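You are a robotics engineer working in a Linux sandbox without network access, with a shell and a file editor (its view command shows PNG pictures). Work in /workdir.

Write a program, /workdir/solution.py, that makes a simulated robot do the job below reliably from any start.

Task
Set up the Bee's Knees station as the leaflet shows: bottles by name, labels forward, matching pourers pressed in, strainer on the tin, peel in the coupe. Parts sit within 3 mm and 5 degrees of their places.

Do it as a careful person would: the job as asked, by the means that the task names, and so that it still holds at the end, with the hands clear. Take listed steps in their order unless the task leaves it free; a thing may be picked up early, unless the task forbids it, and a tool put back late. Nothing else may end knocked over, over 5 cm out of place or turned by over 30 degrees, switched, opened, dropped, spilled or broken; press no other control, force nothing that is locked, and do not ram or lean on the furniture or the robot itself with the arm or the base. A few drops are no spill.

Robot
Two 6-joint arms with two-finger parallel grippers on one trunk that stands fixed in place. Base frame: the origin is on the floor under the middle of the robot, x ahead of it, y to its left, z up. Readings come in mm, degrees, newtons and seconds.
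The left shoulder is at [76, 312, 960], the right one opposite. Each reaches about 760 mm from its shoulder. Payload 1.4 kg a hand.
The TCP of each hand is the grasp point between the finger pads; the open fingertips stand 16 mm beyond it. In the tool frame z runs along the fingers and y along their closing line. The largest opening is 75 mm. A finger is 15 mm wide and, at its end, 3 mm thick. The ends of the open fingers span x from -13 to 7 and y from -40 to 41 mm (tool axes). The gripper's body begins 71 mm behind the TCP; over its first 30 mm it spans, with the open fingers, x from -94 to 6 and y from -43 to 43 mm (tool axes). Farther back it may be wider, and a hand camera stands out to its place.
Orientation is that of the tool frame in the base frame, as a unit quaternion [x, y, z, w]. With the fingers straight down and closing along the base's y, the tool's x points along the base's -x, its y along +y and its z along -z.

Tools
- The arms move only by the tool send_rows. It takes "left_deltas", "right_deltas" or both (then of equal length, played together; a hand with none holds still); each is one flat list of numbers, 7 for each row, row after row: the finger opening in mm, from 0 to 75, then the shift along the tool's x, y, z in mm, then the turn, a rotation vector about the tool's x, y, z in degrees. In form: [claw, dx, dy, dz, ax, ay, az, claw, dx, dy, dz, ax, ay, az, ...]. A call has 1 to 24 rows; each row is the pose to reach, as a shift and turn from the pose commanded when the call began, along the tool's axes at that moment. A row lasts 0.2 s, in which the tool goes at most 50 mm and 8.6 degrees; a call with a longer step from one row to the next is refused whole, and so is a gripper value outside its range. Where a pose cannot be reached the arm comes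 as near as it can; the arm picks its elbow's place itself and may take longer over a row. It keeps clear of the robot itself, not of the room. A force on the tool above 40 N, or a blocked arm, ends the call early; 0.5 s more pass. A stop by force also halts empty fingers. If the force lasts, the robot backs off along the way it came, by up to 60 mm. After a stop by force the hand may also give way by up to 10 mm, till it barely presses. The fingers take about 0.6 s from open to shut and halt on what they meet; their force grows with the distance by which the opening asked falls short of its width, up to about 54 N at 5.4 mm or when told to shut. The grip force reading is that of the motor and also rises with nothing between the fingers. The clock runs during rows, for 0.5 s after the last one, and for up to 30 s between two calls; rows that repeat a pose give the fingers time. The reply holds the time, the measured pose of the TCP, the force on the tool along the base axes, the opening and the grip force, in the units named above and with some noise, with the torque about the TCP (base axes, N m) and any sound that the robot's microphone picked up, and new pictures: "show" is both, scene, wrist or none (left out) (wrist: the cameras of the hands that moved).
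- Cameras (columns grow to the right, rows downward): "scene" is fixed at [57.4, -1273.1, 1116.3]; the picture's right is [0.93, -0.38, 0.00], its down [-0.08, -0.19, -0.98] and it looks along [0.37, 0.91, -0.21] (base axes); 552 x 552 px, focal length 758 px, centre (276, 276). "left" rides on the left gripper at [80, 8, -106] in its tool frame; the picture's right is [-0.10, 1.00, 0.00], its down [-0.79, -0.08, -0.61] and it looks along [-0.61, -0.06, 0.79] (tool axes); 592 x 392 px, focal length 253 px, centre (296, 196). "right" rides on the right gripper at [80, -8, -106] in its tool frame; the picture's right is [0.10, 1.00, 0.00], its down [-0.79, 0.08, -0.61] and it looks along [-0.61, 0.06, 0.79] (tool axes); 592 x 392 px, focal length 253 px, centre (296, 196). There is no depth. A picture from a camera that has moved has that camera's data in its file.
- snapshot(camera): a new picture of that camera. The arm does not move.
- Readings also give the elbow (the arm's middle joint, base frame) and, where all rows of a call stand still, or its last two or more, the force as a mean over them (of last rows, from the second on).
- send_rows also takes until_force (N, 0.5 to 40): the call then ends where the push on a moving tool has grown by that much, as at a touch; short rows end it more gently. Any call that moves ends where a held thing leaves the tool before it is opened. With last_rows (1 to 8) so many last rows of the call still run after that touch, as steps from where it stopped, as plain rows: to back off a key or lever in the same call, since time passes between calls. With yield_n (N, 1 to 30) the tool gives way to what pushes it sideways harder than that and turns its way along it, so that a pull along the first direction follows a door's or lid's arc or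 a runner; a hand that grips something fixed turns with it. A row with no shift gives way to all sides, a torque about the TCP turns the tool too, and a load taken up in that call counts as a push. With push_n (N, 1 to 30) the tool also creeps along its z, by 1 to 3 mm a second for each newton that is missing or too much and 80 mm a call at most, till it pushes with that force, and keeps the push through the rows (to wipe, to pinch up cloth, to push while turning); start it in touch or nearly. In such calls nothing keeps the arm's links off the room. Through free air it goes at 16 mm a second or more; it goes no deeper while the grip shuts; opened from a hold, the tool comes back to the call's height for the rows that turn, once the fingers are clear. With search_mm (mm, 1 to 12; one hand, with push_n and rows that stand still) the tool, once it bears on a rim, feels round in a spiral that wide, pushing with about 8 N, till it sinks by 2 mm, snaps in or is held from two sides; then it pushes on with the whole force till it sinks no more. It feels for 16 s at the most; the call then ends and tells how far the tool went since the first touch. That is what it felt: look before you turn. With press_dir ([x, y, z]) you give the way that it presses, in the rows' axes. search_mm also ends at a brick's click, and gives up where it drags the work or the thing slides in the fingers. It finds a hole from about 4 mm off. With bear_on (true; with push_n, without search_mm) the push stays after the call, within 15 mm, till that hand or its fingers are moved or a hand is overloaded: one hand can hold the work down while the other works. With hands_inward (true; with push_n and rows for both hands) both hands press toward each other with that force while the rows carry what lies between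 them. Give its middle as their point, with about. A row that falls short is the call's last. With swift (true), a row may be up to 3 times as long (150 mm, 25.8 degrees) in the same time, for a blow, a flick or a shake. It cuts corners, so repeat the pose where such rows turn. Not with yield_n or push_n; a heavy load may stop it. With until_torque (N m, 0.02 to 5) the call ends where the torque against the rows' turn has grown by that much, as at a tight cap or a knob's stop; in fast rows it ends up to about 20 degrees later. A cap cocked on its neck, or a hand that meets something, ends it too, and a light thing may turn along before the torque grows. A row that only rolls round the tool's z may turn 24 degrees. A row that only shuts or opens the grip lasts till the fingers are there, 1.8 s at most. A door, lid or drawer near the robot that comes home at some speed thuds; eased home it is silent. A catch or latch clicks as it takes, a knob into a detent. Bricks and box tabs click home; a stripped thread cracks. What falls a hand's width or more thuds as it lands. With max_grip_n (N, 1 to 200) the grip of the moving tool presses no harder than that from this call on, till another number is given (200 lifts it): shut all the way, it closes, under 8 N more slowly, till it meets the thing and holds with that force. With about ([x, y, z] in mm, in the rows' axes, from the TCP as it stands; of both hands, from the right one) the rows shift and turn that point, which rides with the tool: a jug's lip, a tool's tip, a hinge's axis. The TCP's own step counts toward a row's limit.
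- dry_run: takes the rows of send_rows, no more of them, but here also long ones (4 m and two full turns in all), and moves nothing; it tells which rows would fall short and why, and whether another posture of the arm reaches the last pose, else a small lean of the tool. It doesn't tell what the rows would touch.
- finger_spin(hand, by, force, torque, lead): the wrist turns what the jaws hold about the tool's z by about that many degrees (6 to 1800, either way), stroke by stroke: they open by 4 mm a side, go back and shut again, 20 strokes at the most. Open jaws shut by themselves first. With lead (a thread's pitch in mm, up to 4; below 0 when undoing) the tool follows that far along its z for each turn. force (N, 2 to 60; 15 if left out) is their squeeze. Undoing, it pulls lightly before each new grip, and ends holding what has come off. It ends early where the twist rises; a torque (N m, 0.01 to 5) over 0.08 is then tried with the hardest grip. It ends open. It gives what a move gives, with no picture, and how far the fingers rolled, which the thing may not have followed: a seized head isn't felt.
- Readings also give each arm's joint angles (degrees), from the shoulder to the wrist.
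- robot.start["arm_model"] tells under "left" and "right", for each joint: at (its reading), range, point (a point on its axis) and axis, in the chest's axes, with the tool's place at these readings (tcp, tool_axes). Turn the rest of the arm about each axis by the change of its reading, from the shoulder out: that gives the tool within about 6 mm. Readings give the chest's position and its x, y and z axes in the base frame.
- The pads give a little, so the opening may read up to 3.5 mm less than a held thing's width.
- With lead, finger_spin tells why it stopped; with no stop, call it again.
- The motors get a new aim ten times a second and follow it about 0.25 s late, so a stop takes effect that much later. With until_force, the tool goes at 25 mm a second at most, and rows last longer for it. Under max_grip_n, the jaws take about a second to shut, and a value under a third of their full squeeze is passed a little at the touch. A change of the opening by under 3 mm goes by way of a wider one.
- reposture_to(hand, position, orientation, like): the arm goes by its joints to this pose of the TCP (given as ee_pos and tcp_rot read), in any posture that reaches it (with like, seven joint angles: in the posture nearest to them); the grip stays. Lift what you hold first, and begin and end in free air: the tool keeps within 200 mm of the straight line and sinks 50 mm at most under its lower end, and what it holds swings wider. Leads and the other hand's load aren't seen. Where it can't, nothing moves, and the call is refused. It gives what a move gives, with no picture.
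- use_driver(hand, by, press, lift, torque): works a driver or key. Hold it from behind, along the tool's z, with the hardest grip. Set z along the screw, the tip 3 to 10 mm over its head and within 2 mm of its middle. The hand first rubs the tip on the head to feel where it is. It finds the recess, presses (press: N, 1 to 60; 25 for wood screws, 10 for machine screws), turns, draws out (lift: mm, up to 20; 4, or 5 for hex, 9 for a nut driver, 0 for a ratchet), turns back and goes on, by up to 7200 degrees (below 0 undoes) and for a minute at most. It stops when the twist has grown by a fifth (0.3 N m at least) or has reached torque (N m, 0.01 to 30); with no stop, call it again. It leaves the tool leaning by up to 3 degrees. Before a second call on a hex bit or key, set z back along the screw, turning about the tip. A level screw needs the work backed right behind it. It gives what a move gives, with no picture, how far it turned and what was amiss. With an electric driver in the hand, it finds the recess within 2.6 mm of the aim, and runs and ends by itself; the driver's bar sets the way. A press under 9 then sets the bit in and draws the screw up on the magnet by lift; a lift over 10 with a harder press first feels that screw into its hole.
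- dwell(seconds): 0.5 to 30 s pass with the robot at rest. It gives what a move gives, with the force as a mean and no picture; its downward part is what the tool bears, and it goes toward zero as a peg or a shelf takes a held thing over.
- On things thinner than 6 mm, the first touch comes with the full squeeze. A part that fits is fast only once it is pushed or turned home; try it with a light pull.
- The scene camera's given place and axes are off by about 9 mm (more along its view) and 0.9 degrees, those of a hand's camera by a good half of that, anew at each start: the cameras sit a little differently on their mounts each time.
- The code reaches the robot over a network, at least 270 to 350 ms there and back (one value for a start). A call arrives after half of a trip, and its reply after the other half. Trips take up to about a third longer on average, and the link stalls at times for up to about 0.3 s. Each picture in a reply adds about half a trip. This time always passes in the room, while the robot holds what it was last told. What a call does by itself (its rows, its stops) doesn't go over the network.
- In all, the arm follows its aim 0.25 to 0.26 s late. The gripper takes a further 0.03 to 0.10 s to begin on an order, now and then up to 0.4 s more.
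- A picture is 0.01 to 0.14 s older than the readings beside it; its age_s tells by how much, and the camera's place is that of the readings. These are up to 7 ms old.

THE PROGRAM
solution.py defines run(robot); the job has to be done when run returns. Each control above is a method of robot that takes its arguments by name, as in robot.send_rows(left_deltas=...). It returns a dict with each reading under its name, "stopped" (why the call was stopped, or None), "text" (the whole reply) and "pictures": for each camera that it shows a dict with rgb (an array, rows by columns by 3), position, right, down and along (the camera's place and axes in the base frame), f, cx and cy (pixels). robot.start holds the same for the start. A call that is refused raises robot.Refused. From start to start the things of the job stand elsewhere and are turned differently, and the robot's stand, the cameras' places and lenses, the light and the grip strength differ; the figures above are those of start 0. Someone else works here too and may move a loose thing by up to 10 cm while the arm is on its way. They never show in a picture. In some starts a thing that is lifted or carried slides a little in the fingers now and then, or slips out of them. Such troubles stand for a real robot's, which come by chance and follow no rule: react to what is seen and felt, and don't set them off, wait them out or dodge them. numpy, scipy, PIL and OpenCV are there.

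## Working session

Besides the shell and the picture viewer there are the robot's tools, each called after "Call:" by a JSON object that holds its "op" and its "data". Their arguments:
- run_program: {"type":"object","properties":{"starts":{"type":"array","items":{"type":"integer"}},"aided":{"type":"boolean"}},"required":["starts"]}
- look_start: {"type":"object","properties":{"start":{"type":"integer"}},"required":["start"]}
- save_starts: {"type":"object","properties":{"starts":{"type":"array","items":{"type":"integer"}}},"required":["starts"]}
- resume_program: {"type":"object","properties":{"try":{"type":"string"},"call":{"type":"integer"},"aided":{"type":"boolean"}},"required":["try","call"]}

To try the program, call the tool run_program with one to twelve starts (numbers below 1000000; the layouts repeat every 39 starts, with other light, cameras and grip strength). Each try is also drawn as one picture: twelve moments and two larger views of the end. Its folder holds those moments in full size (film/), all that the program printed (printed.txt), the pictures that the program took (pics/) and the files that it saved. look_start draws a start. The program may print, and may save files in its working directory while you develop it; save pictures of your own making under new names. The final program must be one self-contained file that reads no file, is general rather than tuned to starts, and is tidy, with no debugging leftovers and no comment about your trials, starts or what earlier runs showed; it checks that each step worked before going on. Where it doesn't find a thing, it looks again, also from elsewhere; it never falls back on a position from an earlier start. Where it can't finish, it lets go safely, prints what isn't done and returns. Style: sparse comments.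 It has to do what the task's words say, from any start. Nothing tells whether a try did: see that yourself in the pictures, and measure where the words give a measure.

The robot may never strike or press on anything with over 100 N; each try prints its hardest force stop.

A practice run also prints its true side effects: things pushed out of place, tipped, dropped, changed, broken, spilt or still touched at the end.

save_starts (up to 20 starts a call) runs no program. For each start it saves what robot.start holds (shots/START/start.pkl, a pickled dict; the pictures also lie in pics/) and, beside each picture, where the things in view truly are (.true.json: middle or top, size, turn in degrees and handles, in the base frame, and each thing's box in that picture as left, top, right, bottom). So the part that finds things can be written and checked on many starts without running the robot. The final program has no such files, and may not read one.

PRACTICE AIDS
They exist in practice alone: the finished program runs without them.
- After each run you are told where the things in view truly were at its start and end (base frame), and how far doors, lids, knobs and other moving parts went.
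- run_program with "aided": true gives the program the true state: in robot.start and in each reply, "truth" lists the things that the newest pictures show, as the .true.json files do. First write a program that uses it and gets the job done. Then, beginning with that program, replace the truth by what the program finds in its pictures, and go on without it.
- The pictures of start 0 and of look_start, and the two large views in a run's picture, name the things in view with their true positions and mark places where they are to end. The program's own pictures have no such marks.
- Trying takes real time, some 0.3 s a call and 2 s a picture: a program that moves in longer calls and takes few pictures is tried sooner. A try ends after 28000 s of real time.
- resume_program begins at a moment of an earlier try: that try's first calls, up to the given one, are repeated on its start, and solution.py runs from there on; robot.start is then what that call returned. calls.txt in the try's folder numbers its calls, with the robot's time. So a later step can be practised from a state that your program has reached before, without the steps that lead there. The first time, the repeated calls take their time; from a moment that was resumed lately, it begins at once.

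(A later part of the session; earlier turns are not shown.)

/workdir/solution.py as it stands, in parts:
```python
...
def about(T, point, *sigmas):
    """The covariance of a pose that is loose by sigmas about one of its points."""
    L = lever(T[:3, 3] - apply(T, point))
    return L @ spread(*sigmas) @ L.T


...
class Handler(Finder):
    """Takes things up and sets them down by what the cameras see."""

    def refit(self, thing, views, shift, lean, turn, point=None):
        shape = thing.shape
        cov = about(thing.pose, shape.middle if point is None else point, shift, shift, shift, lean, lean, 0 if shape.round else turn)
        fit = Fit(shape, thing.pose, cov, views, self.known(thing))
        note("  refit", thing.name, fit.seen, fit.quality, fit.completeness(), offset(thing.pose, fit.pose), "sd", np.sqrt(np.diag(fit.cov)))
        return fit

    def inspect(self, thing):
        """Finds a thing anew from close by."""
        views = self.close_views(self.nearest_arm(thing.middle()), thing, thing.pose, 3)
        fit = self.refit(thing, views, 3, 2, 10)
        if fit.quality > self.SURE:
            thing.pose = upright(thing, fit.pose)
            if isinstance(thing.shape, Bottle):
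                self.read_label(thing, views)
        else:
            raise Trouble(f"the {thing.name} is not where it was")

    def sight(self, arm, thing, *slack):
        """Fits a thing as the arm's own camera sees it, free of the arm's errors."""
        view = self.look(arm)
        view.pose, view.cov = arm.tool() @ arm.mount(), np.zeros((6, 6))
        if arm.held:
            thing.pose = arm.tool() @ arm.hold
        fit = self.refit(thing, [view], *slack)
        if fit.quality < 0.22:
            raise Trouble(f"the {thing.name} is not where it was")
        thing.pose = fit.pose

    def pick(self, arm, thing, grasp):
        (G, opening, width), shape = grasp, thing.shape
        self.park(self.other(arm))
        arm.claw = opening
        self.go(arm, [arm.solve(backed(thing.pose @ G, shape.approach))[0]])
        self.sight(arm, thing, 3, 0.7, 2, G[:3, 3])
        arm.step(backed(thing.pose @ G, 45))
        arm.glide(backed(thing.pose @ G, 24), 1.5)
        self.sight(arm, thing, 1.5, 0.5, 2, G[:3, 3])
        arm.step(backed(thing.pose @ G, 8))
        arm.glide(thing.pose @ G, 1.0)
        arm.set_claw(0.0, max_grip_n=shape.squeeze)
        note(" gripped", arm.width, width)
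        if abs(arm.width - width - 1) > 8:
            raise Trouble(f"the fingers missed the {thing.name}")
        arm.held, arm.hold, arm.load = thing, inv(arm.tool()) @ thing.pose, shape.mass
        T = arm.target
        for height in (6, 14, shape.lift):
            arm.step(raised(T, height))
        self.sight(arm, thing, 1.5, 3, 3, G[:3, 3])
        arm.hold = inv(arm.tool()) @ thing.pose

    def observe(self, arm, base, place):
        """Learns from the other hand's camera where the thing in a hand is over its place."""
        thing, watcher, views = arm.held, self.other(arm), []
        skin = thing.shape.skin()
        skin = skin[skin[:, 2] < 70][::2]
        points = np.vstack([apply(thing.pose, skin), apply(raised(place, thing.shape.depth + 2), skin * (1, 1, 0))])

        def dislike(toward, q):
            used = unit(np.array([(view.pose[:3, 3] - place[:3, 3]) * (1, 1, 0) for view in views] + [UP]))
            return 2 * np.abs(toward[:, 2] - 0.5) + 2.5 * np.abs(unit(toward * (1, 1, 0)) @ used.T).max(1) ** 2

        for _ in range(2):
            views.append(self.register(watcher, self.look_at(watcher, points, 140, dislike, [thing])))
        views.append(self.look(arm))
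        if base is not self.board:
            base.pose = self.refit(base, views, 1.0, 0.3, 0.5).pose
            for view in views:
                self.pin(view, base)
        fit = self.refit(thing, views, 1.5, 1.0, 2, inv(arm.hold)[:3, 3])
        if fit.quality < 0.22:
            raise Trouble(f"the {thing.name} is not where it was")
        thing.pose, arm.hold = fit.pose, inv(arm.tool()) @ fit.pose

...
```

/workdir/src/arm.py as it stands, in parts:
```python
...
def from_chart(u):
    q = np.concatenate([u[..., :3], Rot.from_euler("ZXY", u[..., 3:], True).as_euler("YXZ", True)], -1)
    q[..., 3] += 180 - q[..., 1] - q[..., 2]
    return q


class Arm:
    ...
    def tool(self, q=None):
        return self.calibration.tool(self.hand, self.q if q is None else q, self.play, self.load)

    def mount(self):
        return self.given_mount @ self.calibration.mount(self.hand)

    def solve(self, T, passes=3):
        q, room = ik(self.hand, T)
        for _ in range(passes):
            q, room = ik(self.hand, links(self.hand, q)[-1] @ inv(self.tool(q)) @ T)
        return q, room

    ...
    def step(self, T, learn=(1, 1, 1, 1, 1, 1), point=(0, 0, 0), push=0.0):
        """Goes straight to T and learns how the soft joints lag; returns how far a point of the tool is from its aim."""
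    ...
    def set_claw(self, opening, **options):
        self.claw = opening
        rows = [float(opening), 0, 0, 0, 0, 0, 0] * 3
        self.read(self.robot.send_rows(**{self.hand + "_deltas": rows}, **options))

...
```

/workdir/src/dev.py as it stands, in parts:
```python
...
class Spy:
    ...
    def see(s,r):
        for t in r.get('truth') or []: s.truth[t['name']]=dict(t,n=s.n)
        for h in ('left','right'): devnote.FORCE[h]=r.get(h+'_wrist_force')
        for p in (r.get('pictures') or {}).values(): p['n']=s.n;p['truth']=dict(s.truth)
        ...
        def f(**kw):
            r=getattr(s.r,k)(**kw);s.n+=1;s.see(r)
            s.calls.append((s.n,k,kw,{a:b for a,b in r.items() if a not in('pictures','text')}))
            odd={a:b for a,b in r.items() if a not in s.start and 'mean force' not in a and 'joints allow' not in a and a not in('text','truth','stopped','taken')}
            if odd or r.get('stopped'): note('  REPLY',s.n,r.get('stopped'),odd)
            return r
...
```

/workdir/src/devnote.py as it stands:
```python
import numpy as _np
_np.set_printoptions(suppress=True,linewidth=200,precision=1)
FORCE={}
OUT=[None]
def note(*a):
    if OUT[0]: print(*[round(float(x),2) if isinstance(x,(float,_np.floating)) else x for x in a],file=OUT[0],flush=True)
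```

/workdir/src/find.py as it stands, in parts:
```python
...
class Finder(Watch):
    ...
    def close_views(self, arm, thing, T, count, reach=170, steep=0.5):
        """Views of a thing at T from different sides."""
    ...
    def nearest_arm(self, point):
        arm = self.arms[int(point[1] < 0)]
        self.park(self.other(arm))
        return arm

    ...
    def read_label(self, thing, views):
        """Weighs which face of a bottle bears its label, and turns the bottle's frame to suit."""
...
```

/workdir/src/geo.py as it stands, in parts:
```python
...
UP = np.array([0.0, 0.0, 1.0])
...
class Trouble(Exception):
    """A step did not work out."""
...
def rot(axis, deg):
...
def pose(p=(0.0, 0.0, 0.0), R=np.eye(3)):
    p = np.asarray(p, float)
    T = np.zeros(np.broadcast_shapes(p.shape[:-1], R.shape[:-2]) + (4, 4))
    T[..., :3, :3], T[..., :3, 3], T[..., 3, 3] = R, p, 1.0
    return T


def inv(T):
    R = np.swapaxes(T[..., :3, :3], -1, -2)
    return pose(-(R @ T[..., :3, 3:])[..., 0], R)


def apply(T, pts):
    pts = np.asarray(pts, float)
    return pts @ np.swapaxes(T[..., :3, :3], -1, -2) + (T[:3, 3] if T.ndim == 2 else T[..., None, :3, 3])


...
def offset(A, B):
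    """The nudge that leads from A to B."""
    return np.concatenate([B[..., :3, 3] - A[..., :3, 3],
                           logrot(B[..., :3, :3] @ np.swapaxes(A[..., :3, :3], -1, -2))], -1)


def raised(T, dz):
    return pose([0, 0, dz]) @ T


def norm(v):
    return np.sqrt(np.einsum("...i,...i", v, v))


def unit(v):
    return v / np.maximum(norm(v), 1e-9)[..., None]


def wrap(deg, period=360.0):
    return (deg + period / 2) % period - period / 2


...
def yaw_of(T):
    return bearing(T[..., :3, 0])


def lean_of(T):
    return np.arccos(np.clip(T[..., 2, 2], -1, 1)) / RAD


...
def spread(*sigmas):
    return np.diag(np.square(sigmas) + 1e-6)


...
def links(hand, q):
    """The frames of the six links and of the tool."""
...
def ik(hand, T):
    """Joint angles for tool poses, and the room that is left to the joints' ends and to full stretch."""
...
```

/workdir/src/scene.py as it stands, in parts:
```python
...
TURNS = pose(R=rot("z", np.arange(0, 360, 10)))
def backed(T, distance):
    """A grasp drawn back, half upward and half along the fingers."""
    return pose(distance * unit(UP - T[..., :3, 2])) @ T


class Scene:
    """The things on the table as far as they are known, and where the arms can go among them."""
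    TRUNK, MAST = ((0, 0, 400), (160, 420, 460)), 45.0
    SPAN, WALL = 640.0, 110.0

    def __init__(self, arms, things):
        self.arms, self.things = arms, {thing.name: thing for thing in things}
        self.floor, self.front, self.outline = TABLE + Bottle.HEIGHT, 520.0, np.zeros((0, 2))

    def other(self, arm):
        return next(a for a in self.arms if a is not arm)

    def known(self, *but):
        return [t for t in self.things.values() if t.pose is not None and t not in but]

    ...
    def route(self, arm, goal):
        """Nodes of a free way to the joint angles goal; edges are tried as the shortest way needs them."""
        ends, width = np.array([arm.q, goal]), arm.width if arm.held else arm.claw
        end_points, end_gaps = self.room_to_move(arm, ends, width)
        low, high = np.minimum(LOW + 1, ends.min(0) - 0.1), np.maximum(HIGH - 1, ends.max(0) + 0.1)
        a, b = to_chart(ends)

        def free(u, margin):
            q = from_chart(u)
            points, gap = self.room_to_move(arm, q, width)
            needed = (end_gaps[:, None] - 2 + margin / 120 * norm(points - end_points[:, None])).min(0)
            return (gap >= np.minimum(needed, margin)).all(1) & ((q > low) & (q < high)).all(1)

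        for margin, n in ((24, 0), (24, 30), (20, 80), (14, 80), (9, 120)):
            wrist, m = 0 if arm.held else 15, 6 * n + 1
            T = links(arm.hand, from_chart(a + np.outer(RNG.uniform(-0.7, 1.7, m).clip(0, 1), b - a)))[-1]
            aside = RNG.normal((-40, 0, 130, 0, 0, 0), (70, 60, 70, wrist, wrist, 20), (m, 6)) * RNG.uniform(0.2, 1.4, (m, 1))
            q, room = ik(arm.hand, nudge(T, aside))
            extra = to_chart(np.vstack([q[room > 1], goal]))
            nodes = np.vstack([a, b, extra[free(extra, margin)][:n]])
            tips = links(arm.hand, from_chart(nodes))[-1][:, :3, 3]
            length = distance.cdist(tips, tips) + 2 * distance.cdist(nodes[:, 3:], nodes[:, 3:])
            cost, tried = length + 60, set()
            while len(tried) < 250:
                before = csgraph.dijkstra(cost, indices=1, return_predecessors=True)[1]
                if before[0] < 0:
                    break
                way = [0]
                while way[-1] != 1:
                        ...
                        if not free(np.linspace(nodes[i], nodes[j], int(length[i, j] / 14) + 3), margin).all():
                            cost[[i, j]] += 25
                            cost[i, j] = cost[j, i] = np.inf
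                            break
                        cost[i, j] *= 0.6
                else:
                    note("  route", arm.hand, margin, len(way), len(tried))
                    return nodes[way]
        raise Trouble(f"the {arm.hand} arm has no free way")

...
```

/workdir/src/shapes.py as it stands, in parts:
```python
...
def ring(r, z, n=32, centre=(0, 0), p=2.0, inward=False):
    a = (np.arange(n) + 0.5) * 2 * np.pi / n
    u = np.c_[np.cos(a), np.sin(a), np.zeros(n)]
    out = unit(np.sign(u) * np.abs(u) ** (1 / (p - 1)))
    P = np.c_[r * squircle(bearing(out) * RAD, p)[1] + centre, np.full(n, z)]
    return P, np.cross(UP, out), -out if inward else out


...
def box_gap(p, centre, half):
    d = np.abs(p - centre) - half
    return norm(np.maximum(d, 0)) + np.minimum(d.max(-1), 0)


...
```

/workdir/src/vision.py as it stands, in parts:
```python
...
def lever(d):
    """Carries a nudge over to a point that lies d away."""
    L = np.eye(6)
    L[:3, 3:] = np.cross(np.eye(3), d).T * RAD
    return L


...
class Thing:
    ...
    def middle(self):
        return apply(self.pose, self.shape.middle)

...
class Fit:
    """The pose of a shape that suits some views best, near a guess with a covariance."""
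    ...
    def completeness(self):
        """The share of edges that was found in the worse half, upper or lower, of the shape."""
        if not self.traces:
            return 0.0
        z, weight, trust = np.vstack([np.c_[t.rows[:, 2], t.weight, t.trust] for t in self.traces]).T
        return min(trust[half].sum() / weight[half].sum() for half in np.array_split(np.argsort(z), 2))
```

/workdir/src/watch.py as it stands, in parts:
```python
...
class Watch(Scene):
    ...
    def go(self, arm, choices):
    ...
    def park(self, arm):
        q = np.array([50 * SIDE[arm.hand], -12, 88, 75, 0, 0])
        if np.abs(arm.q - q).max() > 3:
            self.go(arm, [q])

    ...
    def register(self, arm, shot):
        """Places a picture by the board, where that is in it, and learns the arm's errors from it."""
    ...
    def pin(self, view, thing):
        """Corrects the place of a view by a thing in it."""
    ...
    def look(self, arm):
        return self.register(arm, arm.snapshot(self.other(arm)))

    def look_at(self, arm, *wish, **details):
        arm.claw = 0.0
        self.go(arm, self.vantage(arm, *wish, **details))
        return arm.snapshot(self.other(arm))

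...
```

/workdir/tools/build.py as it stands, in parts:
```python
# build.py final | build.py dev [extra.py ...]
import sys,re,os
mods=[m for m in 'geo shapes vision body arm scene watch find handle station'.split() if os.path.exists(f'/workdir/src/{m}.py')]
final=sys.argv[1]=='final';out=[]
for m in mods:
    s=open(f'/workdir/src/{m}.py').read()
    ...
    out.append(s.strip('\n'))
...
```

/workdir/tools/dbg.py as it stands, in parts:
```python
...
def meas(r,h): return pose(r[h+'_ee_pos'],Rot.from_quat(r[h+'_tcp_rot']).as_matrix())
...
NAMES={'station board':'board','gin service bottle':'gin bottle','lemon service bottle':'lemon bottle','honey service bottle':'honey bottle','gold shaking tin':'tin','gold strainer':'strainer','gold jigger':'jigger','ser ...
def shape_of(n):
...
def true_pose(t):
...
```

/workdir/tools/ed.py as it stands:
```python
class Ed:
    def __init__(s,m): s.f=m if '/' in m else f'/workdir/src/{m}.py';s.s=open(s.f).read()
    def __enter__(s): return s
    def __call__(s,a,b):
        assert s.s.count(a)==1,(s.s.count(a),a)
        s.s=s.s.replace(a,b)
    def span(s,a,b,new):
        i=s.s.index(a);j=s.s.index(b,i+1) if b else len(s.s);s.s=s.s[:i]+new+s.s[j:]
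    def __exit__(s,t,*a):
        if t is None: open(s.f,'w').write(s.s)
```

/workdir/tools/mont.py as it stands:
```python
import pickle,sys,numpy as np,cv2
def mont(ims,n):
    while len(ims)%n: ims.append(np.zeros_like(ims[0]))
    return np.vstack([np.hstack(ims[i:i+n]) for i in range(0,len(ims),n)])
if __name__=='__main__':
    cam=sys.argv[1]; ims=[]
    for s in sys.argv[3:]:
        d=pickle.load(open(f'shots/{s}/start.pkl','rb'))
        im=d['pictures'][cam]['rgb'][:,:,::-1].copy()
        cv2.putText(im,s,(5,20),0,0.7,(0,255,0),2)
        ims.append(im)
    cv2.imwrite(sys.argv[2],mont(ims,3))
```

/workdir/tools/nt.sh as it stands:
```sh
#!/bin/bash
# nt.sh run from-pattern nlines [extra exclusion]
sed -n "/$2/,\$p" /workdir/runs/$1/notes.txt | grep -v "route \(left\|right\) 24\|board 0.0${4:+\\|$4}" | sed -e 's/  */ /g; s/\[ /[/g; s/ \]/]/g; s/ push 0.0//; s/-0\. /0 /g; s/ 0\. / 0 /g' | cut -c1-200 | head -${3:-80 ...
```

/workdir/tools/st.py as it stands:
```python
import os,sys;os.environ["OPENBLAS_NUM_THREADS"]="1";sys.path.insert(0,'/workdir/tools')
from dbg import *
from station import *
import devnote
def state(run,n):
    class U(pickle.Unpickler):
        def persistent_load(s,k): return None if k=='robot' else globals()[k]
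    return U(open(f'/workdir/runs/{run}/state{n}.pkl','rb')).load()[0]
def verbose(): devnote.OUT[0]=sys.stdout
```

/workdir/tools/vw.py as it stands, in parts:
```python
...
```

```bash
cd /workdir && python - <<'EOF'
import sys;sys.path.insert(0,'/workdir/tools')
from ed import Ed
with Ed('shapes') as e:
    e('''    d = np.abs(p - centre) - half
    return norm(np.maximum(d, 0)) + np.minimum(d.max(-1), 0)
''','''    d = np.abs(p - centre) - half
    return norm(np.maximum(d, 0)) + np.minimum(np.maximum(np.maximum(d[..., 0], d[..., 1]), d[..., -1]), 0)
''')
with Ed('scene') as e:
    e.span("            tips = links(arm.hand, from_chart(nodes))","        raise Trouble(f\"the {arm.hand} arm has no free",'''            way = shortest_way(nodes, links(arm.hand, from_chart(nodes))[-1][:, :3, 3], lambda u: free(u, margin))
            if way:
                note("  route", arm.hand, margin, len(way))
                return nodes[way]
''')
    e('''        """Nodes of a free way to the joint angles goal; edges are tried as the shortest way needs them."""''','''        """Nodes of a free way to the joint angles goal."""''')
    e('''class Scene:''','''def shortest_way(nodes, tips, free):
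    """Leads from the first node to the second. Edges are tried as needed; those near a blocked one grow dearer."""
    along = tips - tips[:, None]
    length = norm(along) + 2 * distance.cdist(nodes[:, 3:], nodes[:, 3:])
    cost, good = length + 60, np.zeros(length.shape, bool)
    for _ in range(90):
        before = csgraph.dijkstra(np.where(good, length + 30, cost), indices=1, return_predecessors=True)[1]
        if before[0] < 0:
            break
        way = [0]
        while way[-1] != 1:
            i, j = way[-1], before[way[-1]]
            share = np.linspace(0, 1, int(length[i, j] / 14) + 3)
            blocked = [] if good[i, j] else share[~free(nodes[i] + np.outer(share, nodes[j] - nodes[i]))]
            if len(blocked):
                spot = tips[i] + np.median(blocked) * along[i, j] - tips[:, None]
                foot = ((spot * along).sum(2) / (norm(along) ** 2 + 1)).clip(0, 1)[..., None] * along
                cost += 200 * np.exp(-(norm(spot - foot) / 45) ** 2)
                cost[i, j] = cost[j, i] = np.inf
                break
            good[i, j] = good[j, i] = True
            way.append(j)
        else:
            return way
    return None


class Scene:''')
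from st import *
s=state('024_start0',215);a=s.arms[0];g=np.array([-30.3,41.7,64.4,30.7,-23.6,-18.4]);verbose()
for k in range(6):
    t=time.time()
    try: N=s.route(a,g);print(links('left',from_chart(N))[-1][:,:3,3].round().tolist(),round(time.time()-t,1))
    except Trouble: print('fail')
EOF
```

```text
  route left 20 6
[[572.0, 264.0, 934.0], [593.0, 279.0, 995.0], [536.0, 309.0, 1107.0], [448.0, 205.0, 1146.0], [392.0, 33.0, 956.0], [530.0, -37.0, 949.0]] 1.7
  route left 24 4
[[572.0, 264.0, 934.0], [537.0, 265.0, 1114.0], [309.0, 39.0, 1100.0], [530.0, -37.0, 949.0]] 0.2
  route left 24 5
[[572.0, 264.0, 934.0], [528.0, 293.0, 1120.0], [373.0, 175.0, 1077.0], [384.0, -20.0, 1075.0], [530.0, -37.0, 949.0]] 0.3
  route left 24 4
[[572.0, 264.0, 934.0], [542.0, 327.0, 1054.0], [328.0, 25.0, 1179.0], [530.0, -37.0, 949.0]] 0.3
  route left 24 5
[[572.0, 264.0, 934.0], [565.0, 285.0, 1089.0], [433.0, 74.0, 1098.0], [419.0, -68.0, 1059.0], [530.0, -37.0, 949.0]] 0.2
  route left 24 5
[[572.0, 264.0, 934.0], [592.0, 308.0, 1077.0], [379.0, 94.0, 1103.0], [490.0, -70.0, 1030.0], [530.0, -37.0, 949.0]] 0.2
```

```bash
cd /workdir && python - <<'EOF'
import sys;sys.path.insert(0,'/workdir/tools')
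from ed import Ed
with Ed('find') as e:
    e('''    def name_bottles(''','''    def seek_label(self, arm, thing):
        """Looks at more faces of a bottle till the label is seen or only one face is left for it."""
        for _ in range(4):
            faces = thing.shape.faces
            normals = -(thing.pose @ TURNS[::9])[faces > -1.5, :3, 1]
            note("  faces", faces)
            if faces[0] > 2 or len(normals) < 2:
                return
            shot = self.look_at(arm, apply(thing.pose, ring(26, 52)[0]), 200,
                                lambda toward, q: -6 * (toward @ normals.T).clip(0.2, 0.6).sum(1), [thing])
            self.read_label(thing, [self.register(arm, shot)])

    def name_bottles(''')
with Ed('handle') as e:
    e('''        views = self.close_views(self.nearest_arm(thing.middle()), thing, thing.pose, 3)
''','''        arm = self.nearest_arm(thing.middle())
        views = self.close_views(arm, thing, thing.pose, 3)
''')
    e('''                self.read_label(thing, views)
''','''                self.read_label(thing, views)
                self.seek_label(arm, thing)
''')
EOF
echo "STOP='yellow pourer';RESUME='023_start0',187" > /tmp/x.py; python tools/build.py dev /tmp/x.py
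```

```text
1892 lines
```

Call:
{"op": "resume_program", "data": {"try": "023_start0", "call": 187, "aided": true}}

```text
start 0: the program ran to its end; ended at 1049 s after 421 calls; force stops 0; side effects: bk pourer gin is still touched; picture: runs/025_start0/film.png
truly, at the start (base frame, mm): station board middle [480.0, -45.0, 752.0], turned -90.0 degrees; gin service bottle middle [663.0, 230.0, 825.0], turned -99.0 degrees; lemon service bottle middle [571.0, 263.0, 825.0], turned 102.0 degrees; honey service bottle middle [546.0, 166.0, 825.0], turned 88.0 degrees; gold shaking tin middle [691.0, -406.0, 800.0], turned -167.0 degrees; gold strainer middle [477.0, -365.0, 746.0], turned -180.0 degrees; gold jigger middle [565.0, 383.0, 786.0], turned 145.0 degrees; service coupe middle [449.0, 294.0, 799.0], turned 175.0 degrees; lemon peel curl middle [420.0, -489.0, 752.0], turned -67.0 degrees; green pourer middle [502.0, -263.0, 788.0], turned -85.0 degrees; yellow pourer middle [432.0, -269.0, 788.0], turned -85.0 degrees; orange pourer middle [572.0, -257.0, 788.0], turned -85.0 degrees; pourer holder middle [502.0, -264.0, 752.0], turned -85.0 degrees; sugar lump middle [430.0, 593.0, 752.0], turned -75.0 degrees; sugar lump middle [430.0, 627.0, 752.0], turned -105.0 degrees; sugar dish middle [430.0, 610.0, 744.0], turned -90.0 degrees
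truly, at the end (base frame, mm): station board middle [480.0, -45.0, 752.0], turned -90.0 degrees; gin service bottle middle [537.0, 50.0, 834.0], turned -92.0 degrees; lemon service bottle middle [537.0, -46.0, 834.0], turned -90.0 degrees; honey service bottle middle [535.0, -139.0, 834.0], turned -90.0 degrees; gold shaking tin middle [691.0, -406.0, 800.0], turned -167.0 degrees; gold strainer middle [477.0, -365.0, 746.0], turned -180.0 degrees; gold jigger middle [565.0, 383.0, 786.0], turned 145.0 degrees; service coupe middle [449.0, 294.0, 799.0], turned 175.0 degrees; lemon peel curl middle [420.0, -489.0, 752.0], turned -67.0 degrees; green pourer middle [537.0, 51.0, 943.0], turned -86.0 degrees; yellow pourer middle [432.0, -269.0, 788.0], turned -85.0 degrees; orange pourer middle [572.0, -257.0, 788.0], turned -85.0 degrees; station leaflet middle [721.0, -40.0, 873.0], turned -90.0 degrees; pourer holder middle [502.0, -264.0, 752.0], turned -85.0 degrees
ed in row 1 (right hand): the arm was blocked; the commanded pose is now the measured one

real 408 cpu 28 calls 608 pics 58
```

```bash
cd /workdir && tools/nt.sh 025_start0 CHECKP 100 'step\|look'
```

```text
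CHECKPOINT 187 lemon bottle
 refit lemon bottle 246.2 0.43 0.39 [-0.6 0.4 0.6 0.3 0.2 3.3] sd [0.3 0.3 0.3 0.1 0.1 0.4]
 faces [0. 0 -3. -3.]
 faces [0. -3. -3. -1.]
 faces [0. -3. -3. -2.]
 in place? lemon bottle [-32.4 -308.7 9.3 0 0. 166.5]
 plan lemon bottle cost 4.55 0.05 4.5
MOVE lemon bottle left [-3.2 5.5 163.3] 135.0 to [556.7 284.7 740.] 10.0 False
 refit lemon bottle 54.4 0.46 0.42 [3. 0.9 -1.9 0 -0.3 -1.2] sd [0.5 0.5 0.4 0.2 0.2 1.2]
 refit lemon bottle 66.4 0.43 0.33 [0.5 0.2 1.2 0.1 -0.4 -0.4] sd [0.3 0.4 0.2 0.2 0.2 0.9]
 gripped 30.1 28
 refit lemon bottle 65.4 0.47 0.47 [-6.9 -4.2 1.1 -1.7 3. 0.2] sd [0.6 0.5 0.1 0.3 0.3 0.8]
 down 1.57
 refit lemon bottle 280.8 0.4 0.38 [2. -3.7 -1.1 0.2 -0.2 -4.2] sd [0.3 0.3 0.3 0.1 0.1 0.5]
 faces [4. -3. -3. -3.]
 in place? lemon bottle [-24.5 -319.7 9.1 0 0 -95.4]
 plan lemon bottle cost 0.13 0.04 0.09
MOVE lemon bottle left [-4.9 -4.1 163.3] 135.0 to [534.1 -39.5 750.] -89.45 True
 refit lemon bottle 53.0 0.47 0.43 [2.4 0.9 -1.8 0.2 -0.3 1.] sd [0.6 0.6 0.4 0.2 0.2 1.4]
 refit lemon bottle 80.0 0.4 0.37 [-0.8 0 1. 0.2 -0.1 -0.7] sd [0.4 0.3 0.2 0.2 0.2 1.]
 gripped 29.8 28
 refit lemon bottle 100.8 0.54 0.49 [-4.8 -4. 0.8 -1.5 2.4 4.6] sd [0.4 0.4 0.1 0.3 0.3 0.4]
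 refit lemon bottle 340.4 0.42 0.31 [0.6 -4. 0.6 -1.6 -0.1 0.5] sd [0.2 0.2 0.1 0.1 0.1 0.2]
 down 12.38
 refit lemon bottle 447.6 0.47 0.31 [-1. 0.8 0.3 -0.3 -0.2 -1.6] sd [0.1 0.2 0.1 0.1 0.1 0.1]
 down -1.75
 route right 20 4
 refit lemon bottle 376.0 0.43 0.33 [0.1 0.8 0.7 0.2 0.1 1.] sd [0.1 0.1 0.1 0.1 0.1 0.2]
 faces [4. -3. -3. -3.]
 in place? lemon bottle [-0.6 0.2 0.5 0 0. -1.]
CHECKPOINT 349 honey bottle
 refit honey bottle 278.6 0.39 0.38 [1.6 -0.6 0.3 -0.3 -0.4 4.3] sd [0.5 0.4 0.3 0.1 0.1 0.4]
 faces [0. -3. -3. -1.9]
 in place? honey bottle [-8.2 -306.4 9.5 0 0 -175.3]
 plan honey bottle cost 4.77 0.08 4.69
MOVE honey bottle left [-4.9 4.1 163.3] 135.0 to [516.7 184.7 740.] -30.0 False
 refit honey bottle 54.8 0.39 0.33 [1.6 1.4 -1.2 0.4 -0.3 0.2] sd [0.6 0.5 0.4 0.2 0.2 1.4]
 refit honey bottle 65.0 0.38 0.37 [0.1 0.5 0.9 0.3 -0.3 -1.] sd [0.4 0.4 0.2 0.2 0.2 1.2]
 gripped 29.4 28
 refit honey bottle 62.2 0.42 0.42 [3.8 1.7 -0.8 1. -1.3 -1.9] sd [0.4 0.4 0.1 0.2 0.3 1.1]
 down -1.0
 refit honey bottle 280.4 0.38 0.34 [-2.2 7.2 1.4 0.4 0 7.8] sd [0.2 0.2 0.3 0.1 0.1 0.4]
 faces [2. -3. -3. -2.9]
 in place? honey bottle [18.9 -324.5 8.8 0 0. -67.3]
 plan honey bottle cost 0.3 0.15 0.15
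MOVE honey bottle left [-3.4 -6. 161.9] 125.0 to [535. -134.5 750.] -89.45 True
 refit honey bottle 48.0 0.37 0.35 [3.2 0.4 -0.6 0.5 -1.1 -0.5] sd [0.7 0.7 0.3 0.2 0.3 1.6]
 refit honey bottle 57.2 0.36 0.29 [0.6 0 -0.2 -0.3 -0.2 -0.1] sd [0.4 0.4 0.1 0.2 0.2 1.2]
 gripped 30.1 28
 refit honey bottle 66.2 0.29 0.23 [2.8 0.8 0.2 0.5 -1.1 -3.] sd [0.5 0.4 0.1 0.3 0.3 0.8]
 refit honey bottle 400.4 0.47 0.24 [-5.5 2. 1.2 0.5 1.8 1.6] sd [0.2 0.2 0.1 0.1 0.1 0.2]
 down 16.38
 route right 9 5
 refit honey bottle 413.2 0.45 0.19 [0.2 -0.3 0.4 0.2 -0.4 -0.8] sd [0.4 0.3 0.1 0.1 0.1 0.2]
 down 13.04
 barred right [4.2 67.6 32.7 61.1 29.5 43.3]
 route right 14 7
 refit honey bottle 374.2 0.48 0.25 [-0.8 -0.3 0.1 0.1 0.7 0.7] sd [0.1 0.2 0.1 0.1 0.1 0.1]
 down 4.68
 refit honey bottle 455.8 0.49 0.32 [0.8 1.1 0.2 -0.3 -0.4 0.3] sd [0.1 0.2 0.2 0.1 0.1 0.2]
 faces [4. -3. -3. -3.]
 in place? honey bottle [1.7 -2. 0 0. 0 -0.2]
CHECKPOINT 543 green pourer
 refit green pourer 224.2 0.5 0.43 [0. -0.8 0.3 -0.5 -0.8 -4.6] sd [0.2 0.2 0.3 0.2 0.2 1.3]
 in place? green pourer [31.9 314.4 155.3 0 0. -4.3]
 plan green pourer cost 0.8 0.62 0.18
MOVE green pourer right [6. -3.4 35.6] 130.0 to [533.3 55.3 901.9] -89.45 True
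 refit green pourer 79.6 0.54 0.47 [1.8 0.6 -0.7 0.6 -0.2 -1.] sd [0.4 0.9 0.5 0.5 0.3 1.4]
 refit green pourer 80.2 0.4 0.36 [0.6 0.6 0.4 0.2 0.2 1.6] sd [0.3 0.7 0.2 0.4 0.3 1.4]
 gripped 28.2 30
 refit green pourer 66.2 0.49 0.43 [0. 1.7 0 1.5 0.7 -2.7] sd [0.4 0.9 0.2 0.6 0.3 1.4]
 refit gin bottle 259.2 0.48 0.32 [-0.9 -0.1 -0.2 0.1 0 0.8] sd [0.2 0.2 0.2 0.1 0.1 0.3]
 pin gin bottle 176.6 0.56 [-0.1 0 0.1 0.1 0.1 0.1]
 pin gin bottle 36.4 0.33 [-0.1 0.1 -0.2 0 0 0.]
 pin gin bottle 44.8 0.31 [0.2 0 0.1 0 -0.1 -0.]
 refit green pourer 157.1 0.36 0.35 [-0.5 -1.9 0.1 -0.6 -0.5 -0.2] sd [0.2 0.2 0.1 0.2 0.3 1.3]
 down 1.16
 REPLY 604 None {'heard': 'snap'}
 pressed 3 0.05
 pressed 6 -1.09
 pressed 9 -3.0
 pressed 12 -4.38
 REPLY 608 stopped in row 1 (right hand): the arm was blocked; the commanded pose is now the measured one {'stops so far': 1, 'stopped in row 1 (right hand)': 'the arm was blocked; the commanded pose 
END 608
```

```bash
cd /workdir && tools/nt.sh 025_start0 'refit green pourer 157' 30 'look' | cut -d' ' -f5-; cat > tools/trk.py <<'EOF'
# trk.py run thing from to : estimate (at each picture) against truth
import sys;sys.path.insert(0,'/workdir/tools')
from dbg import *
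run,name,a,b=sys.argv[1:];D,calls=pickle.load(open(f'/workdir/runs/{run}/log.pkl','rb'));D.sort(key=lambda d:d['n'])
key=[k for k,v in NAMES.items() if name in v][0];name=NAMES[key];s=shape_of(name)
for d in D:
    t=d['truth'].get(key)
    if t and int(a)<=d['n']<=int(b) and t['n']==d['n'] and name in d['est']:
        B=d['est']['board']@inv(true_pose(d['truth']['station board']));U=B@true_pose(t);T=d['est'][name]
        print(d['n'],d['hand'][0],'H'*(name in d['held']),t['centre'],'tilt',t['tilt'],'err',(apply(T,s.middle)-apply(U,s.middle)).round(1),0 if s.round else round(wrap(yaw_of(T)-yaw_of(U),s.period),1),'lean',round(lean_of(T),1))
EOF
python tools/trk.py 025_start0 'lemon b' 200 349;python tools/trk.py 025_start0 'honey' 380 543
```

```text
157.1 0.36 0.35 [-0.5 -1.9 0.1 -0.6 -0.5 -0.2] sd [0.2 0.2 0.1 0.2 0.3 1.3]
962.] miss [0.7 -0.8 0.3 0 0 -0.2] lag [0. 0.1 0.5 -0.7 0.1 -0.3] [2.6, 0.7, 0.2]
962.] miss [0.8 -0.8 0.5 -0.1 0.1 -0.2] lag [0 0.1 0.3 -0.5 0 -0.3] [1.0, 0.4, 0.8]
962.] miss [0.3 0 2.4 0.1 -0.1 0.2] lag [-0.1 0.1 0.1 -0.4 0.1 -0.2] [-4.9, -3.4, -3.0]
962.] miss [0.2 0 2.1 0.1 0 0.2] lag [-0.1 0.2 -0.2 -0.1 0.3 -0.1] [-0.5, 0.2, -0.3]
962.] miss [0.6 -0.6 -0.2 -0.1 0 -0.1] lag [-0.1 0.2 -0.3 0 0.2 -0.1] [6.4, 3.5, 1.1]
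960.3] miss [-0.5 -0.3 -0.8 -0.1 0 0.] lag [-0.1 0.2 -0.3 0 0.2 -0.] [0.0, 0.8, 0.3]
958.3] miss [-0.5 -0.2 -1.9 -0.1 0 0.1] lag [-0.1 0.1 -0.2 0.1 0.1 0.1] [-3.9, -1.3, 0.6]
956.3] miss [-0.2 0.2 -1.3 -0.1 -0.1 0.2] lag [-0.1 0.2 -0.3 0.2 0.2 0.2] [0.0, 0.9, 0.9]
954.3] miss [-0.4 -0.4 -2. -0.2 -0.1 0.] lag [0 0.1 -0.3 0.3 0.1 0.3] [-1.2, -0.9, 0.3]
952.3] miss [0 -0.2 -2.4 -0.2 -0.1 0.1] lag [0 0.2 -0.4 0.4 0 0.4] [0.4, 0.8, 0.9]
950.3] miss [-0.5 0.7 -3.7 0.2 0.2 -0.2] lag [0. 0.2 -0.4 0.4 0 0.2] [6.1, 3.8, 2.2]
946.3] miss [-1.6 0.8 -4.4 0.2 0.5 -0.2] lag [0. 0.2 -0.4 0.5 0.1 -0.1] [1.5, 0.7, 1.1]
942.3] miss [-1. 0.1 -3.2 0 0.4 -0.3] lag [0. 0.2 -0.4 0.5 0.1 -0.1] [0.1, -0.1, 0.2]
938.3] miss [-0.7 -0.4 -3.2 0 0.4 -0.1] lag [0. 0.2 -0.4 0.5 0.1 -0.1] [-7.7, -4.5, -1.9]
934.3] miss [-0.7 -0.4 -4.9 0 0.4 -0.1] lag [0. 0.2 -0.4 0.5 0.1 -0.1] [0.6, -0.8, 0.7]
930.3] miss [-1.9 -1.2 -7.9 -0.1 0.7 -0.3] lag [0. 0.2 -0.4 0.5 0.1 -0.1] [0.2, 0.4, 1.7]

{'heard': 'snap'}
938.2] miss [-0.4 0.3 1.1 0.6 -0.5 0.1] lag [0 -0.3 0.6 -0.5 0.3 -0.1] push 3 [1.9, 0.4, -1.0]

937.1] miss [-1. -0.7 1.1 0.1 0.2 -0.] lag [0 -0.4 0.7 -0.5 0.3 -0.2] push 6 [6.0, 3.2, 6.8]

936.] miss [-0.5 0.1 1.9 0.3 0 0.2] lag [-0.1 -0.5 1. -0.7 0.5 -0.2] push 9 [-1.4, -1.2, 9.5]

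934.] miss [0.6 1.2 1.4 0.2 0 0.] lag [-0.1 -0.4 0.8 -0.8 0.6 -0.2] push 12 [3.5, 1.6, 12.7]

in row 1 (right hand): the arm was blocked; the commanded pose is now the measured one {'stops so far': 1, 'stopped in row 1 (right hand)': 'the arm was blocked; the commanded pose 
1879), ('after_resume', 1880), ('carry_on', 1811), ('bring', 1861), ('bring', 1801), ('put', 1745), ('step', 1013), ('send', 1854), ('send', 982)] Trouble('the right a

201 l  [571.0, 263.0, 825.0] tilt 0 err [0.7 0.5 0.1] -1.8 lean 0.4
205 l  [571.0, 263.0, 825.0] tilt 0 err [0.4 0.3 0.7] 1.5 lean 0.0
210 l  [571.0, 263.0, 825.0] tilt 0 err [0.4 0.3 0.7] 1.5 lean 0.0
215 l  [571.0, 263.0, 825.0] tilt 0 err [0.4 0.3 0.7] 1.5 lean 0.0
220 l  [571.0, 263.0, 825.0] tilt 0 err [ 2.9  1.3 -1.2] 0.3 lean 0.3
229 l H [571.0, 263.0, 858.0] tilt 0 err [ 2.4  0.6 -0.5] 0.1 lean 0.9
248 l  [563.0, 274.0, 825.0] tilt 0 err [-1.1  4.5  1.9] -0.5 lean 0.2
252 l  [563.0, 274.0, 825.0] tilt 0 err [-1.1  4.5  1.9] -0.5 lean 0.2
256 l  [563.0, 274.0, 825.0] tilt 0 err [-1.1  4.5  1.9] -0.5 lean 0.2
260 l  [563.0, 274.0, 825.0] tilt 0 err [0.6 0.5 0.9] -4.6 lean 0.0
264 l  [563.0, 274.0, 825.0] tilt 0 err [ 2.6  1.1 -0.9] -3.6 lean 0.3
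273 l H [564.0, 274.0, 854.0] tilt 0 err [1.  0.4 0.5] -4.2 lean 0.6
283 r H [537.0, -47.0, 859.0] tilt 3 err [-0.7  1.6 -0.1] 1.0 lean 0.1
286 r H [537.0, -47.0, 859.0] tilt 3 err [-0.7  1.6 -0.1] 1.0 lean 0.1
288 l H [537.0, -47.0, 859.0] tilt 3 err [-0.7  1.6 -0.1] 1.0 lean 0.1
305 r H [535.0, -44.0, 856.0] tilt 0 err [ 0.9 -1.2 -0.1] 2.0 lean 0.1
311 r H [536.0, -44.0, 856.0] tilt 0 err [-0.1 -1.2 -0.1] 2.0 lean 0.1
313 l H [536.0, -44.0, 856.0] tilt 0 err [-0.1 -1.2 -0.1] 2.0 lean 0.1
332 r  [537.0, -46.0, 834.0] tilt 0 err [-0.6  0.2 -0.2] 0.0 lean 0.3
340 r  [537.0, -46.0, 834.0] tilt 0 err [-0.6  0.2 -0.2] 0.0 lean 0.3
345 r  [537.0, -46.0, 834.0] tilt 0 err [-0.6  0.2 -0.2] 0.0 lean 0.3
349 r  [537.0, -46.0, 834.0] tilt 0 err [-0.6  0.2 -0.2] 0.0 lean 0.3
382 l H [547.0, 166.0, 853.0] tilt 0 err [ 1.   0.4 -1.4] -4.4 lean 0.8
403 l  [520.0, 184.0, 825.0] tilt 0 err [ 2.4 -5.8 -0.2] -5.5 lean 0.5
408 l  [520.0, 184.0, 825.0] tilt 0 err [ 2.4 -5.8 -0.2] -5.5 lean 0.5
412 l  [520.0, 184.0, 825.0] tilt 0 err [ 2.4 -5.8 -0.2] -5.5 lean 0.5
416 l  [520.0, 184.0, 825.0] tilt 0 err [0.2 0.7 1.2] 2.3 lean 0.0
421 l  [520.0, 184.0, 825.0] tilt 0 err [1.9 0.3 0.5] 1.8 lean 1.2
432 l H [520.0, 184.0, 858.0] tilt 1 err [ 1.3 -1.3 -0.4] 1.4 lean 1.3
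443 r H [534.0, -138.0, 859.0] tilt 2 err [ 2.4 -1.  -1. ] -1.2 lean 0.0
449 r H [535.0, -138.0, 859.0] tilt 2 err [ 1.4 -1.  -1. ] -1.2 lean 0.0
451 l H [535.0, -138.0, 859.0] tilt 2 err [ 1.4 -1.  -1. ] -1.2 lean 0.0
473 r H [538.0, -141.0, 860.0] tilt 0 err [-2.1  0.2  0.4] 0.2 lean 0.1
479 r H [537.0, -142.0, 860.0] tilt 0 err [-1.1  1.3  0.4] 0.2 lean 0.1
481 l H [537.0, -142.0, 860.0] tilt 0 err [-1.1  1.3  0.4] 0.2 lean 0.1
505 r H [537.0, -141.0, 856.0] tilt 1 err [-1.1  0.4  0.7] -1.1 lean 0.0
511 r H [537.0, -141.0, 857.0] tilt 1 err [-1.1  0.4 -0.3] -1.1 lean 0.0
513 l H [537.0, -141.0, 857.0] tilt 1 err [-1.1  0.4 -0.3] -1.1 lean 0.0
528 r  [535.0, -139.0, 834.0] tilt 0 err [-0.9 -0.4  0.8] -0.1 lean 0.6
535 r  [535.0, -139.0, 834.0] tilt 0 err [-0.9 -0.4  0.8] -0.1 lean 0.6
539 r  [535.0, -139.0, 834.0] tilt 0 err [-0.9 -0.4  0.8] -0.1 lean 0.6
543 r  [535.0, -139.0, 834.0] tilt 0 err [-0.9 -0.4  0.8] -0.1 lean 0.6
```

```bash
cd /workdir && python - <<'EOF'
import sys;sys.path.insert(0,'/workdir/tools')
from dbg import *
D,calls=pickle.load(open('runs/025_start0/log.pkl','rb'));last=0
for n,k,kw,r in calls:
    if n in (466,468,470,472,478,480) and 'left_ee_pos' in r: q=ik('left',meas(r,'left'))[0];print(n,k,list(kw)[0],r['clock'],r['left_ee_pos'],q-last);last=q
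EOF
python tools/vw.py 025_start0 'lemon b' 1.2 215 229 283 311
```

```text
466 send_rows left_deltas 811.3 [533.2, -135.0, 945.0] [-44.62  47.9   61.33  14.37  11.29  13.05]
468 send_rows left_deltas 813.4 [530.8, -138.7, 944.0] [-0.39  0.18 -0.02 -0.25  0.03  0.08]
470 send_rows right_deltas 820.2 [531.0, -138.7, 944.2] [ 0.02  0.04 -0.11  0.07 -0.01 -0.01]
472 dwell seconds 824.0 [530.9, -138.9, 944.1] [-0.02  0.02 -0.02 -0.    0.02  0.01]
478 dwell seconds 840.0 [530.9, -139.2, 944.1] [ 0.02 -0.02  0.1  -0.17 -0.16 -0.1 ]
480 dwell seconds 841.8 [530.9, -139.2, 944.1] [0. 0. 0. 0. 0. 0.]
```

View /workdir/v/a.png

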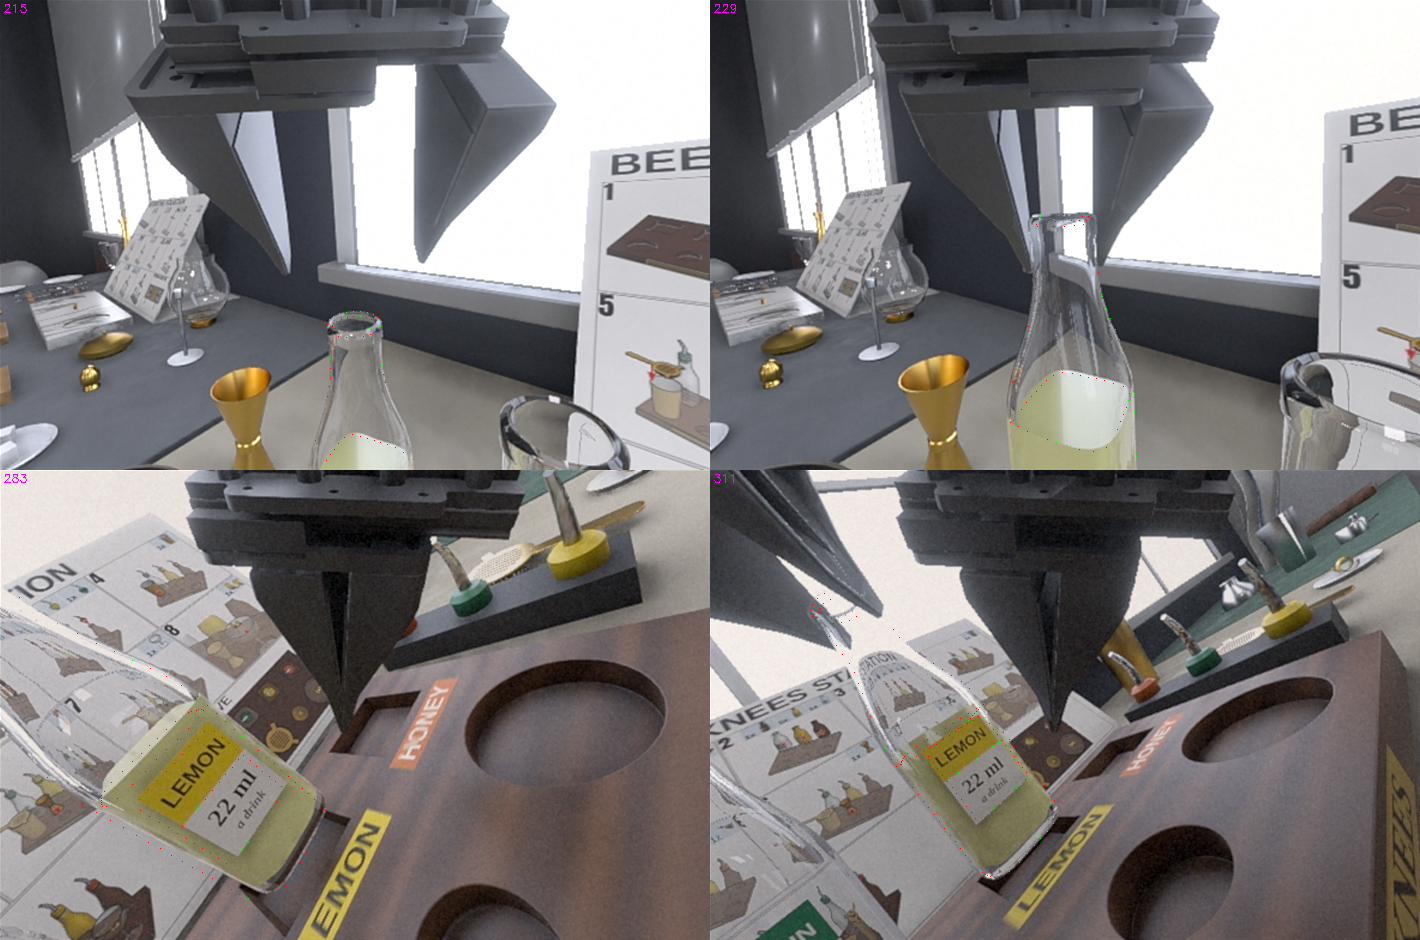

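```bash
cd /workdir && cat > src/handle.py <<'EOF'
from find import *
# ---------------------------------------------------------------- handling things


def about(T, point, *sigmas):
    """The covariance of a pose that is loose by sigmas about one of its points."""
    L = lever(T[:3, 3] - apply(T, point))
    return L @ spread(*sigmas) @ L.T


def upright(thing, T):
    if lean_of(T) > 4:
        return T
    middle = pose(thing.shape.middle)
    return pose((T @ middle)[:3, 3], rot("z", yaw_of(T))) @ inv(middle)


class Handler(Finder):
    """Takes things up and sets them down by what the cameras see."""
    SIDEWAYS = np.array([1, 1, 0, 1, 1, 1])

    def refit(self, thing, views, shift, lean, turn, point=None):
        shape = thing.shape
        cov = about(thing.pose, shape.middle if point is None else point, shift, shift, shift, lean, lean, 0 if shape.round else turn)
        fit = max((Fit(shape, thing.pose, cov, views, self.known(thing)) for _ in range(3)), key=lambda f: f.evidence)
        note("  refit", thing.name, fit.seen, fit.quality, fit.completeness(), offset(thing.pose, fit.pose))
        return fit

    def inspect(self, thing):
        """Finds a thing anew from close by."""
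        arm = self.nearest_arm(thing.middle())
        views = self.close_views(arm, thing, thing.pose, 3)
        fit = self.refit(thing, views, 3, 2, 10)
        if fit.quality < 0.26:
            raise Trouble(f"the {thing.name} is not where it was")
        thing.pose = upright(thing, fit.pose)
        if lean_of(thing.pose) < 1:
            thing.pose = upright(thing, self.refit(thing, views, 1, 0.2, 4).pose)
        if isinstance(thing.shape, Bottle):
            self.read_label(thing, views)
            self.seek_label(arm, thing)

    def sight(self, arm, thing, *slack):
        """Fits a thing as the arm's own camera sees it, free of the arm's errors."""
        view = self.look(arm)
        view.pose, view.cov = arm.tool() @ arm.mount(), np.zeros((6, 6))
        arm.carry()
        fit = self.refit(thing, [view], *slack)
        if fit.quality < 0.22:
            raise Trouble(f"the {thing.name} is not where it was")
        thing.pose = fit.pose

    def pick(self, arm, thing, grasp):
        shape, G = thing.shape, grasp.pose
        self.park(self.other(arm))
        arm.claw = grasp.opening
        self.go(arm, [arm.solve(backed(thing.pose @ G, shape.approach))[0]])
        self.sight(arm, thing, 3, 0.3, 0.7, G[:3, 3])
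        arm.near = shape
        arm.step(backed(thing.pose @ G, 42))
        arm.step(backed(thing.pose @ G, 24))
        self.sight(arm, thing, 1.5, 0.2, 0.7, G[:3, 3])
        arm.step(backed(thing.pose @ G, 8))
        arm.glide(thing.pose @ G, 1.3)
        arm.set_claw(0.0, max_grip_n=shape.squeeze)
        note(" gripped", arm.width, grasp.width)
        if abs(arm.width - grasp.width) > 5:
            raise Trouble(f"the fingers missed the {thing.name}")
        arm.held, arm.hold, arm.load = thing, inv(arm.tool()) @ thing.pose, shape.mass
        arm.hold[1, 3] -= apply(arm.hold, G[:3, 3])[1]
        T = arm.target
        for height in (6, 16, shape.lift):
            arm.step(raised(T, height))
        arm.near = None
        self.sight(arm, thing, 1.0, 0.3, 0.7, G[:3, 3])
        arm.hold = inv(arm.tool()) @ thing.pose

    def observe(self, arm, base, place):
        """Learns from the other hand's camera where the thing in a hand is over its place."""
        thing, watcher, views = arm.held, self.other(arm), []
        skin = thing.shape.skin()
        skin = skin[skin[:, 2] < 85][::2]
        points = np.vstack([apply(thing.pose, skin), apply(raised(place, thing.shape.depth + 2), skin * (1, 1, 0))])

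        def dislike(toward, q):
            used = unit(np.array([(view.pose[:3, 3] - place[:3, 3]) * (1, 1, 0) for view in views] + [UP]))
            return 2 * np.abs(toward[:, 2] - 0.5) + 2.5 * np.abs(unit(toward * (1, 1, 0)) @ used.T).max(1) ** 2

        for _ in range(3):
            views.append(self.register(watcher, self.look_at(watcher, points, 140, dislike, [thing])))
        views.append(self.look(arm))
        if base is not self.board:
            base.pose = self.refit(base, views, 1.0, 0.2, 0.5).pose
            for view in views:
                self.pin(view, base)
        fit = self.refit(thing, views, 1.5, 1.5, 3, inv(arm.hold)[:3, 3])
        if fit.quality < 0.22:
            raise Trouble(f"the {thing.name} is not where it was")
        thing.pose, arm.hold = fit.pose, inv(arm.tool()) @ fit.pose

    def sink(self, arm, place, rim, end):
        """Lowers a held thing to a height over its place, or till it stalls under a light push; gives its height."""
        def height():
            return (arm.held.pose - place)[2, 3]

        push, miss = 0.0, np.zeros(6)
        for _ in range(40):
            before = height()
            if before < end or push > arm.held.shape.push:
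                break
            above = before > rim - 1.5
            pace = 4.0 if not above else 0.0 if rim and rim + 1 < before < rim + 4 and norm(miss[:2]) > 0.8 else 2.0
            miss = arm.move_held(raised(place, before - pace), self.SIDEWAYS * above, push)
            sunk = before - height()
            push = 1.3 * push + 0.3 if sunk < 0.2 * pace else 0.5 * push if sunk > pace + 1 else push
        note(" down", height())
        return height()

    def press(self, arm, place):
        """Pushes a pourer home and tries it with a light pull."""
        heights = []
        for push in (4.0, 7.0, 10.0, 4.0, 0.0, -2.0):
            arm.move_held(raised(place, (arm.held.pose - place)[2, 3]), self.SIDEWAYS * (push > 0), push)
            arm.lag *= push > 0
            heights.append((arm.held.pose - place)[2, 3])
        note(" pressed", np.array(heights))
        return heights[-1] < 3.5

    def put(self, arm, base, place):
        """Sets the held thing down, on the table or in its seat on a base."""
        thing, shape = arm.held, arm.held.shape
        self.go(arm, [arm.solve(raised(place, shape.lift) @ inv(arm.hold))[0]])
        arm.near = shape
        if base is None:
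            arm.glide(raised(place, 8) @ inv(arm.hold), 2.0, arm.hold[:3, 3])
            self.sink(arm, place, 0.0, -3.0)
            return
        seat = place[:3, 3] - base.pose[:3, 3]
        for _ in range(5):
            arm.glide(raised(place, shape.depth + 8) @ inv(arm.hold), 2.0, arm.hold[:3, 3])
            self.observe(arm, base, place)
            place = pose(base.pose[:3, 3] + seat, place[:3, :3])
            arm.glide(raised(place, shape.depth + 6) @ inv(arm.hold), 1.2, arm.hold[:3, 3])
            if self.sink(arm, place, shape.depth, 0.5) < max(shape.depth - 6, 4):
                if not isinstance(base.shape, Bottle) or self.press(arm, place):
                    return
        raise Trouble(f"the {thing.name} does not go into its place")

    def let_go(self, arm, opening):
        arm.target = arm.tool()
        for share in (0.5, 0.0) if arm.load > 0.1 else (0.0,):
            arm.load, arm.lag = share * arm.load, share * arm.lag
            arm.step(arm.target, np.zeros(6))
        arm.held = None
        arm.set_claw(opening)
        self.park(self.other(arm))
        arm.step(backed(arm.target, arm.near.approach))
        arm.near = None
EOF
python - <<'EOF'
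import sys;sys.path.insert(0,'/workdir/tools')
from ed import Ed
with Ed('arm') as e:
    e('''        self.q, self.width = q, reply[self.hand + "_grip_width"]
''','''        self.q, self.width = q, reply[self.hand + "_grip_width"]
        self.carry()

    def carry(self):
        if self.held:
            self.held.pose = self.tool() @ self.hold
''')
    e('''        if self.held:
            self.held.pose = self.tool() @ self.hold
        fault''','''        fault''')
    e("self.held, self.hold, self.load = None, None, 0.0","self.held, self.hold, self.load, self.near = None, None, 0.0, None")
    e('''    def glide(''','''    def move_held(self, T, learn, push):
        return self.step(T @ inv(self.hold), learn, self.hold[:3, 3], push)

    def glide(''')
with Ed('scene') as e:
    e("grasps = [(G, opening, width) for","grasps = [Grasp(G, opening, width) for")
    e("FAR = 40.0\n",'Grasp = namedtuple("Grasp", "pose opening width")\nFAR = 40.0\n')
with Ed('shapes') as e:
    e("mass, squeeze = 0.0, 200","mass, squeeze, push = 0.0, 200, 3.0")
    e("mass, depth = 0.04, 10.0","mass, push, depth = 0.04, 1.5, 10.0")
    e("    squeeze = 4\n","    squeeze, push = 4, 1.0\n")
    e("60, 28, np.abs","60, 30, np.abs")
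    e("52, 30, np.abs","52, 29, np.abs")
with Ed('station') as e:
    e('''            self.put(arm, grasp, base, place)
''','''            self.put(arm, base, place)
            self.let_go(arm, grasp.opening)
''')
EOF
echo "RESUME='025_start0',543" > /tmp/x.py; python tools/build.py dev /tmp/x.py
```

```text
1922 lines
```

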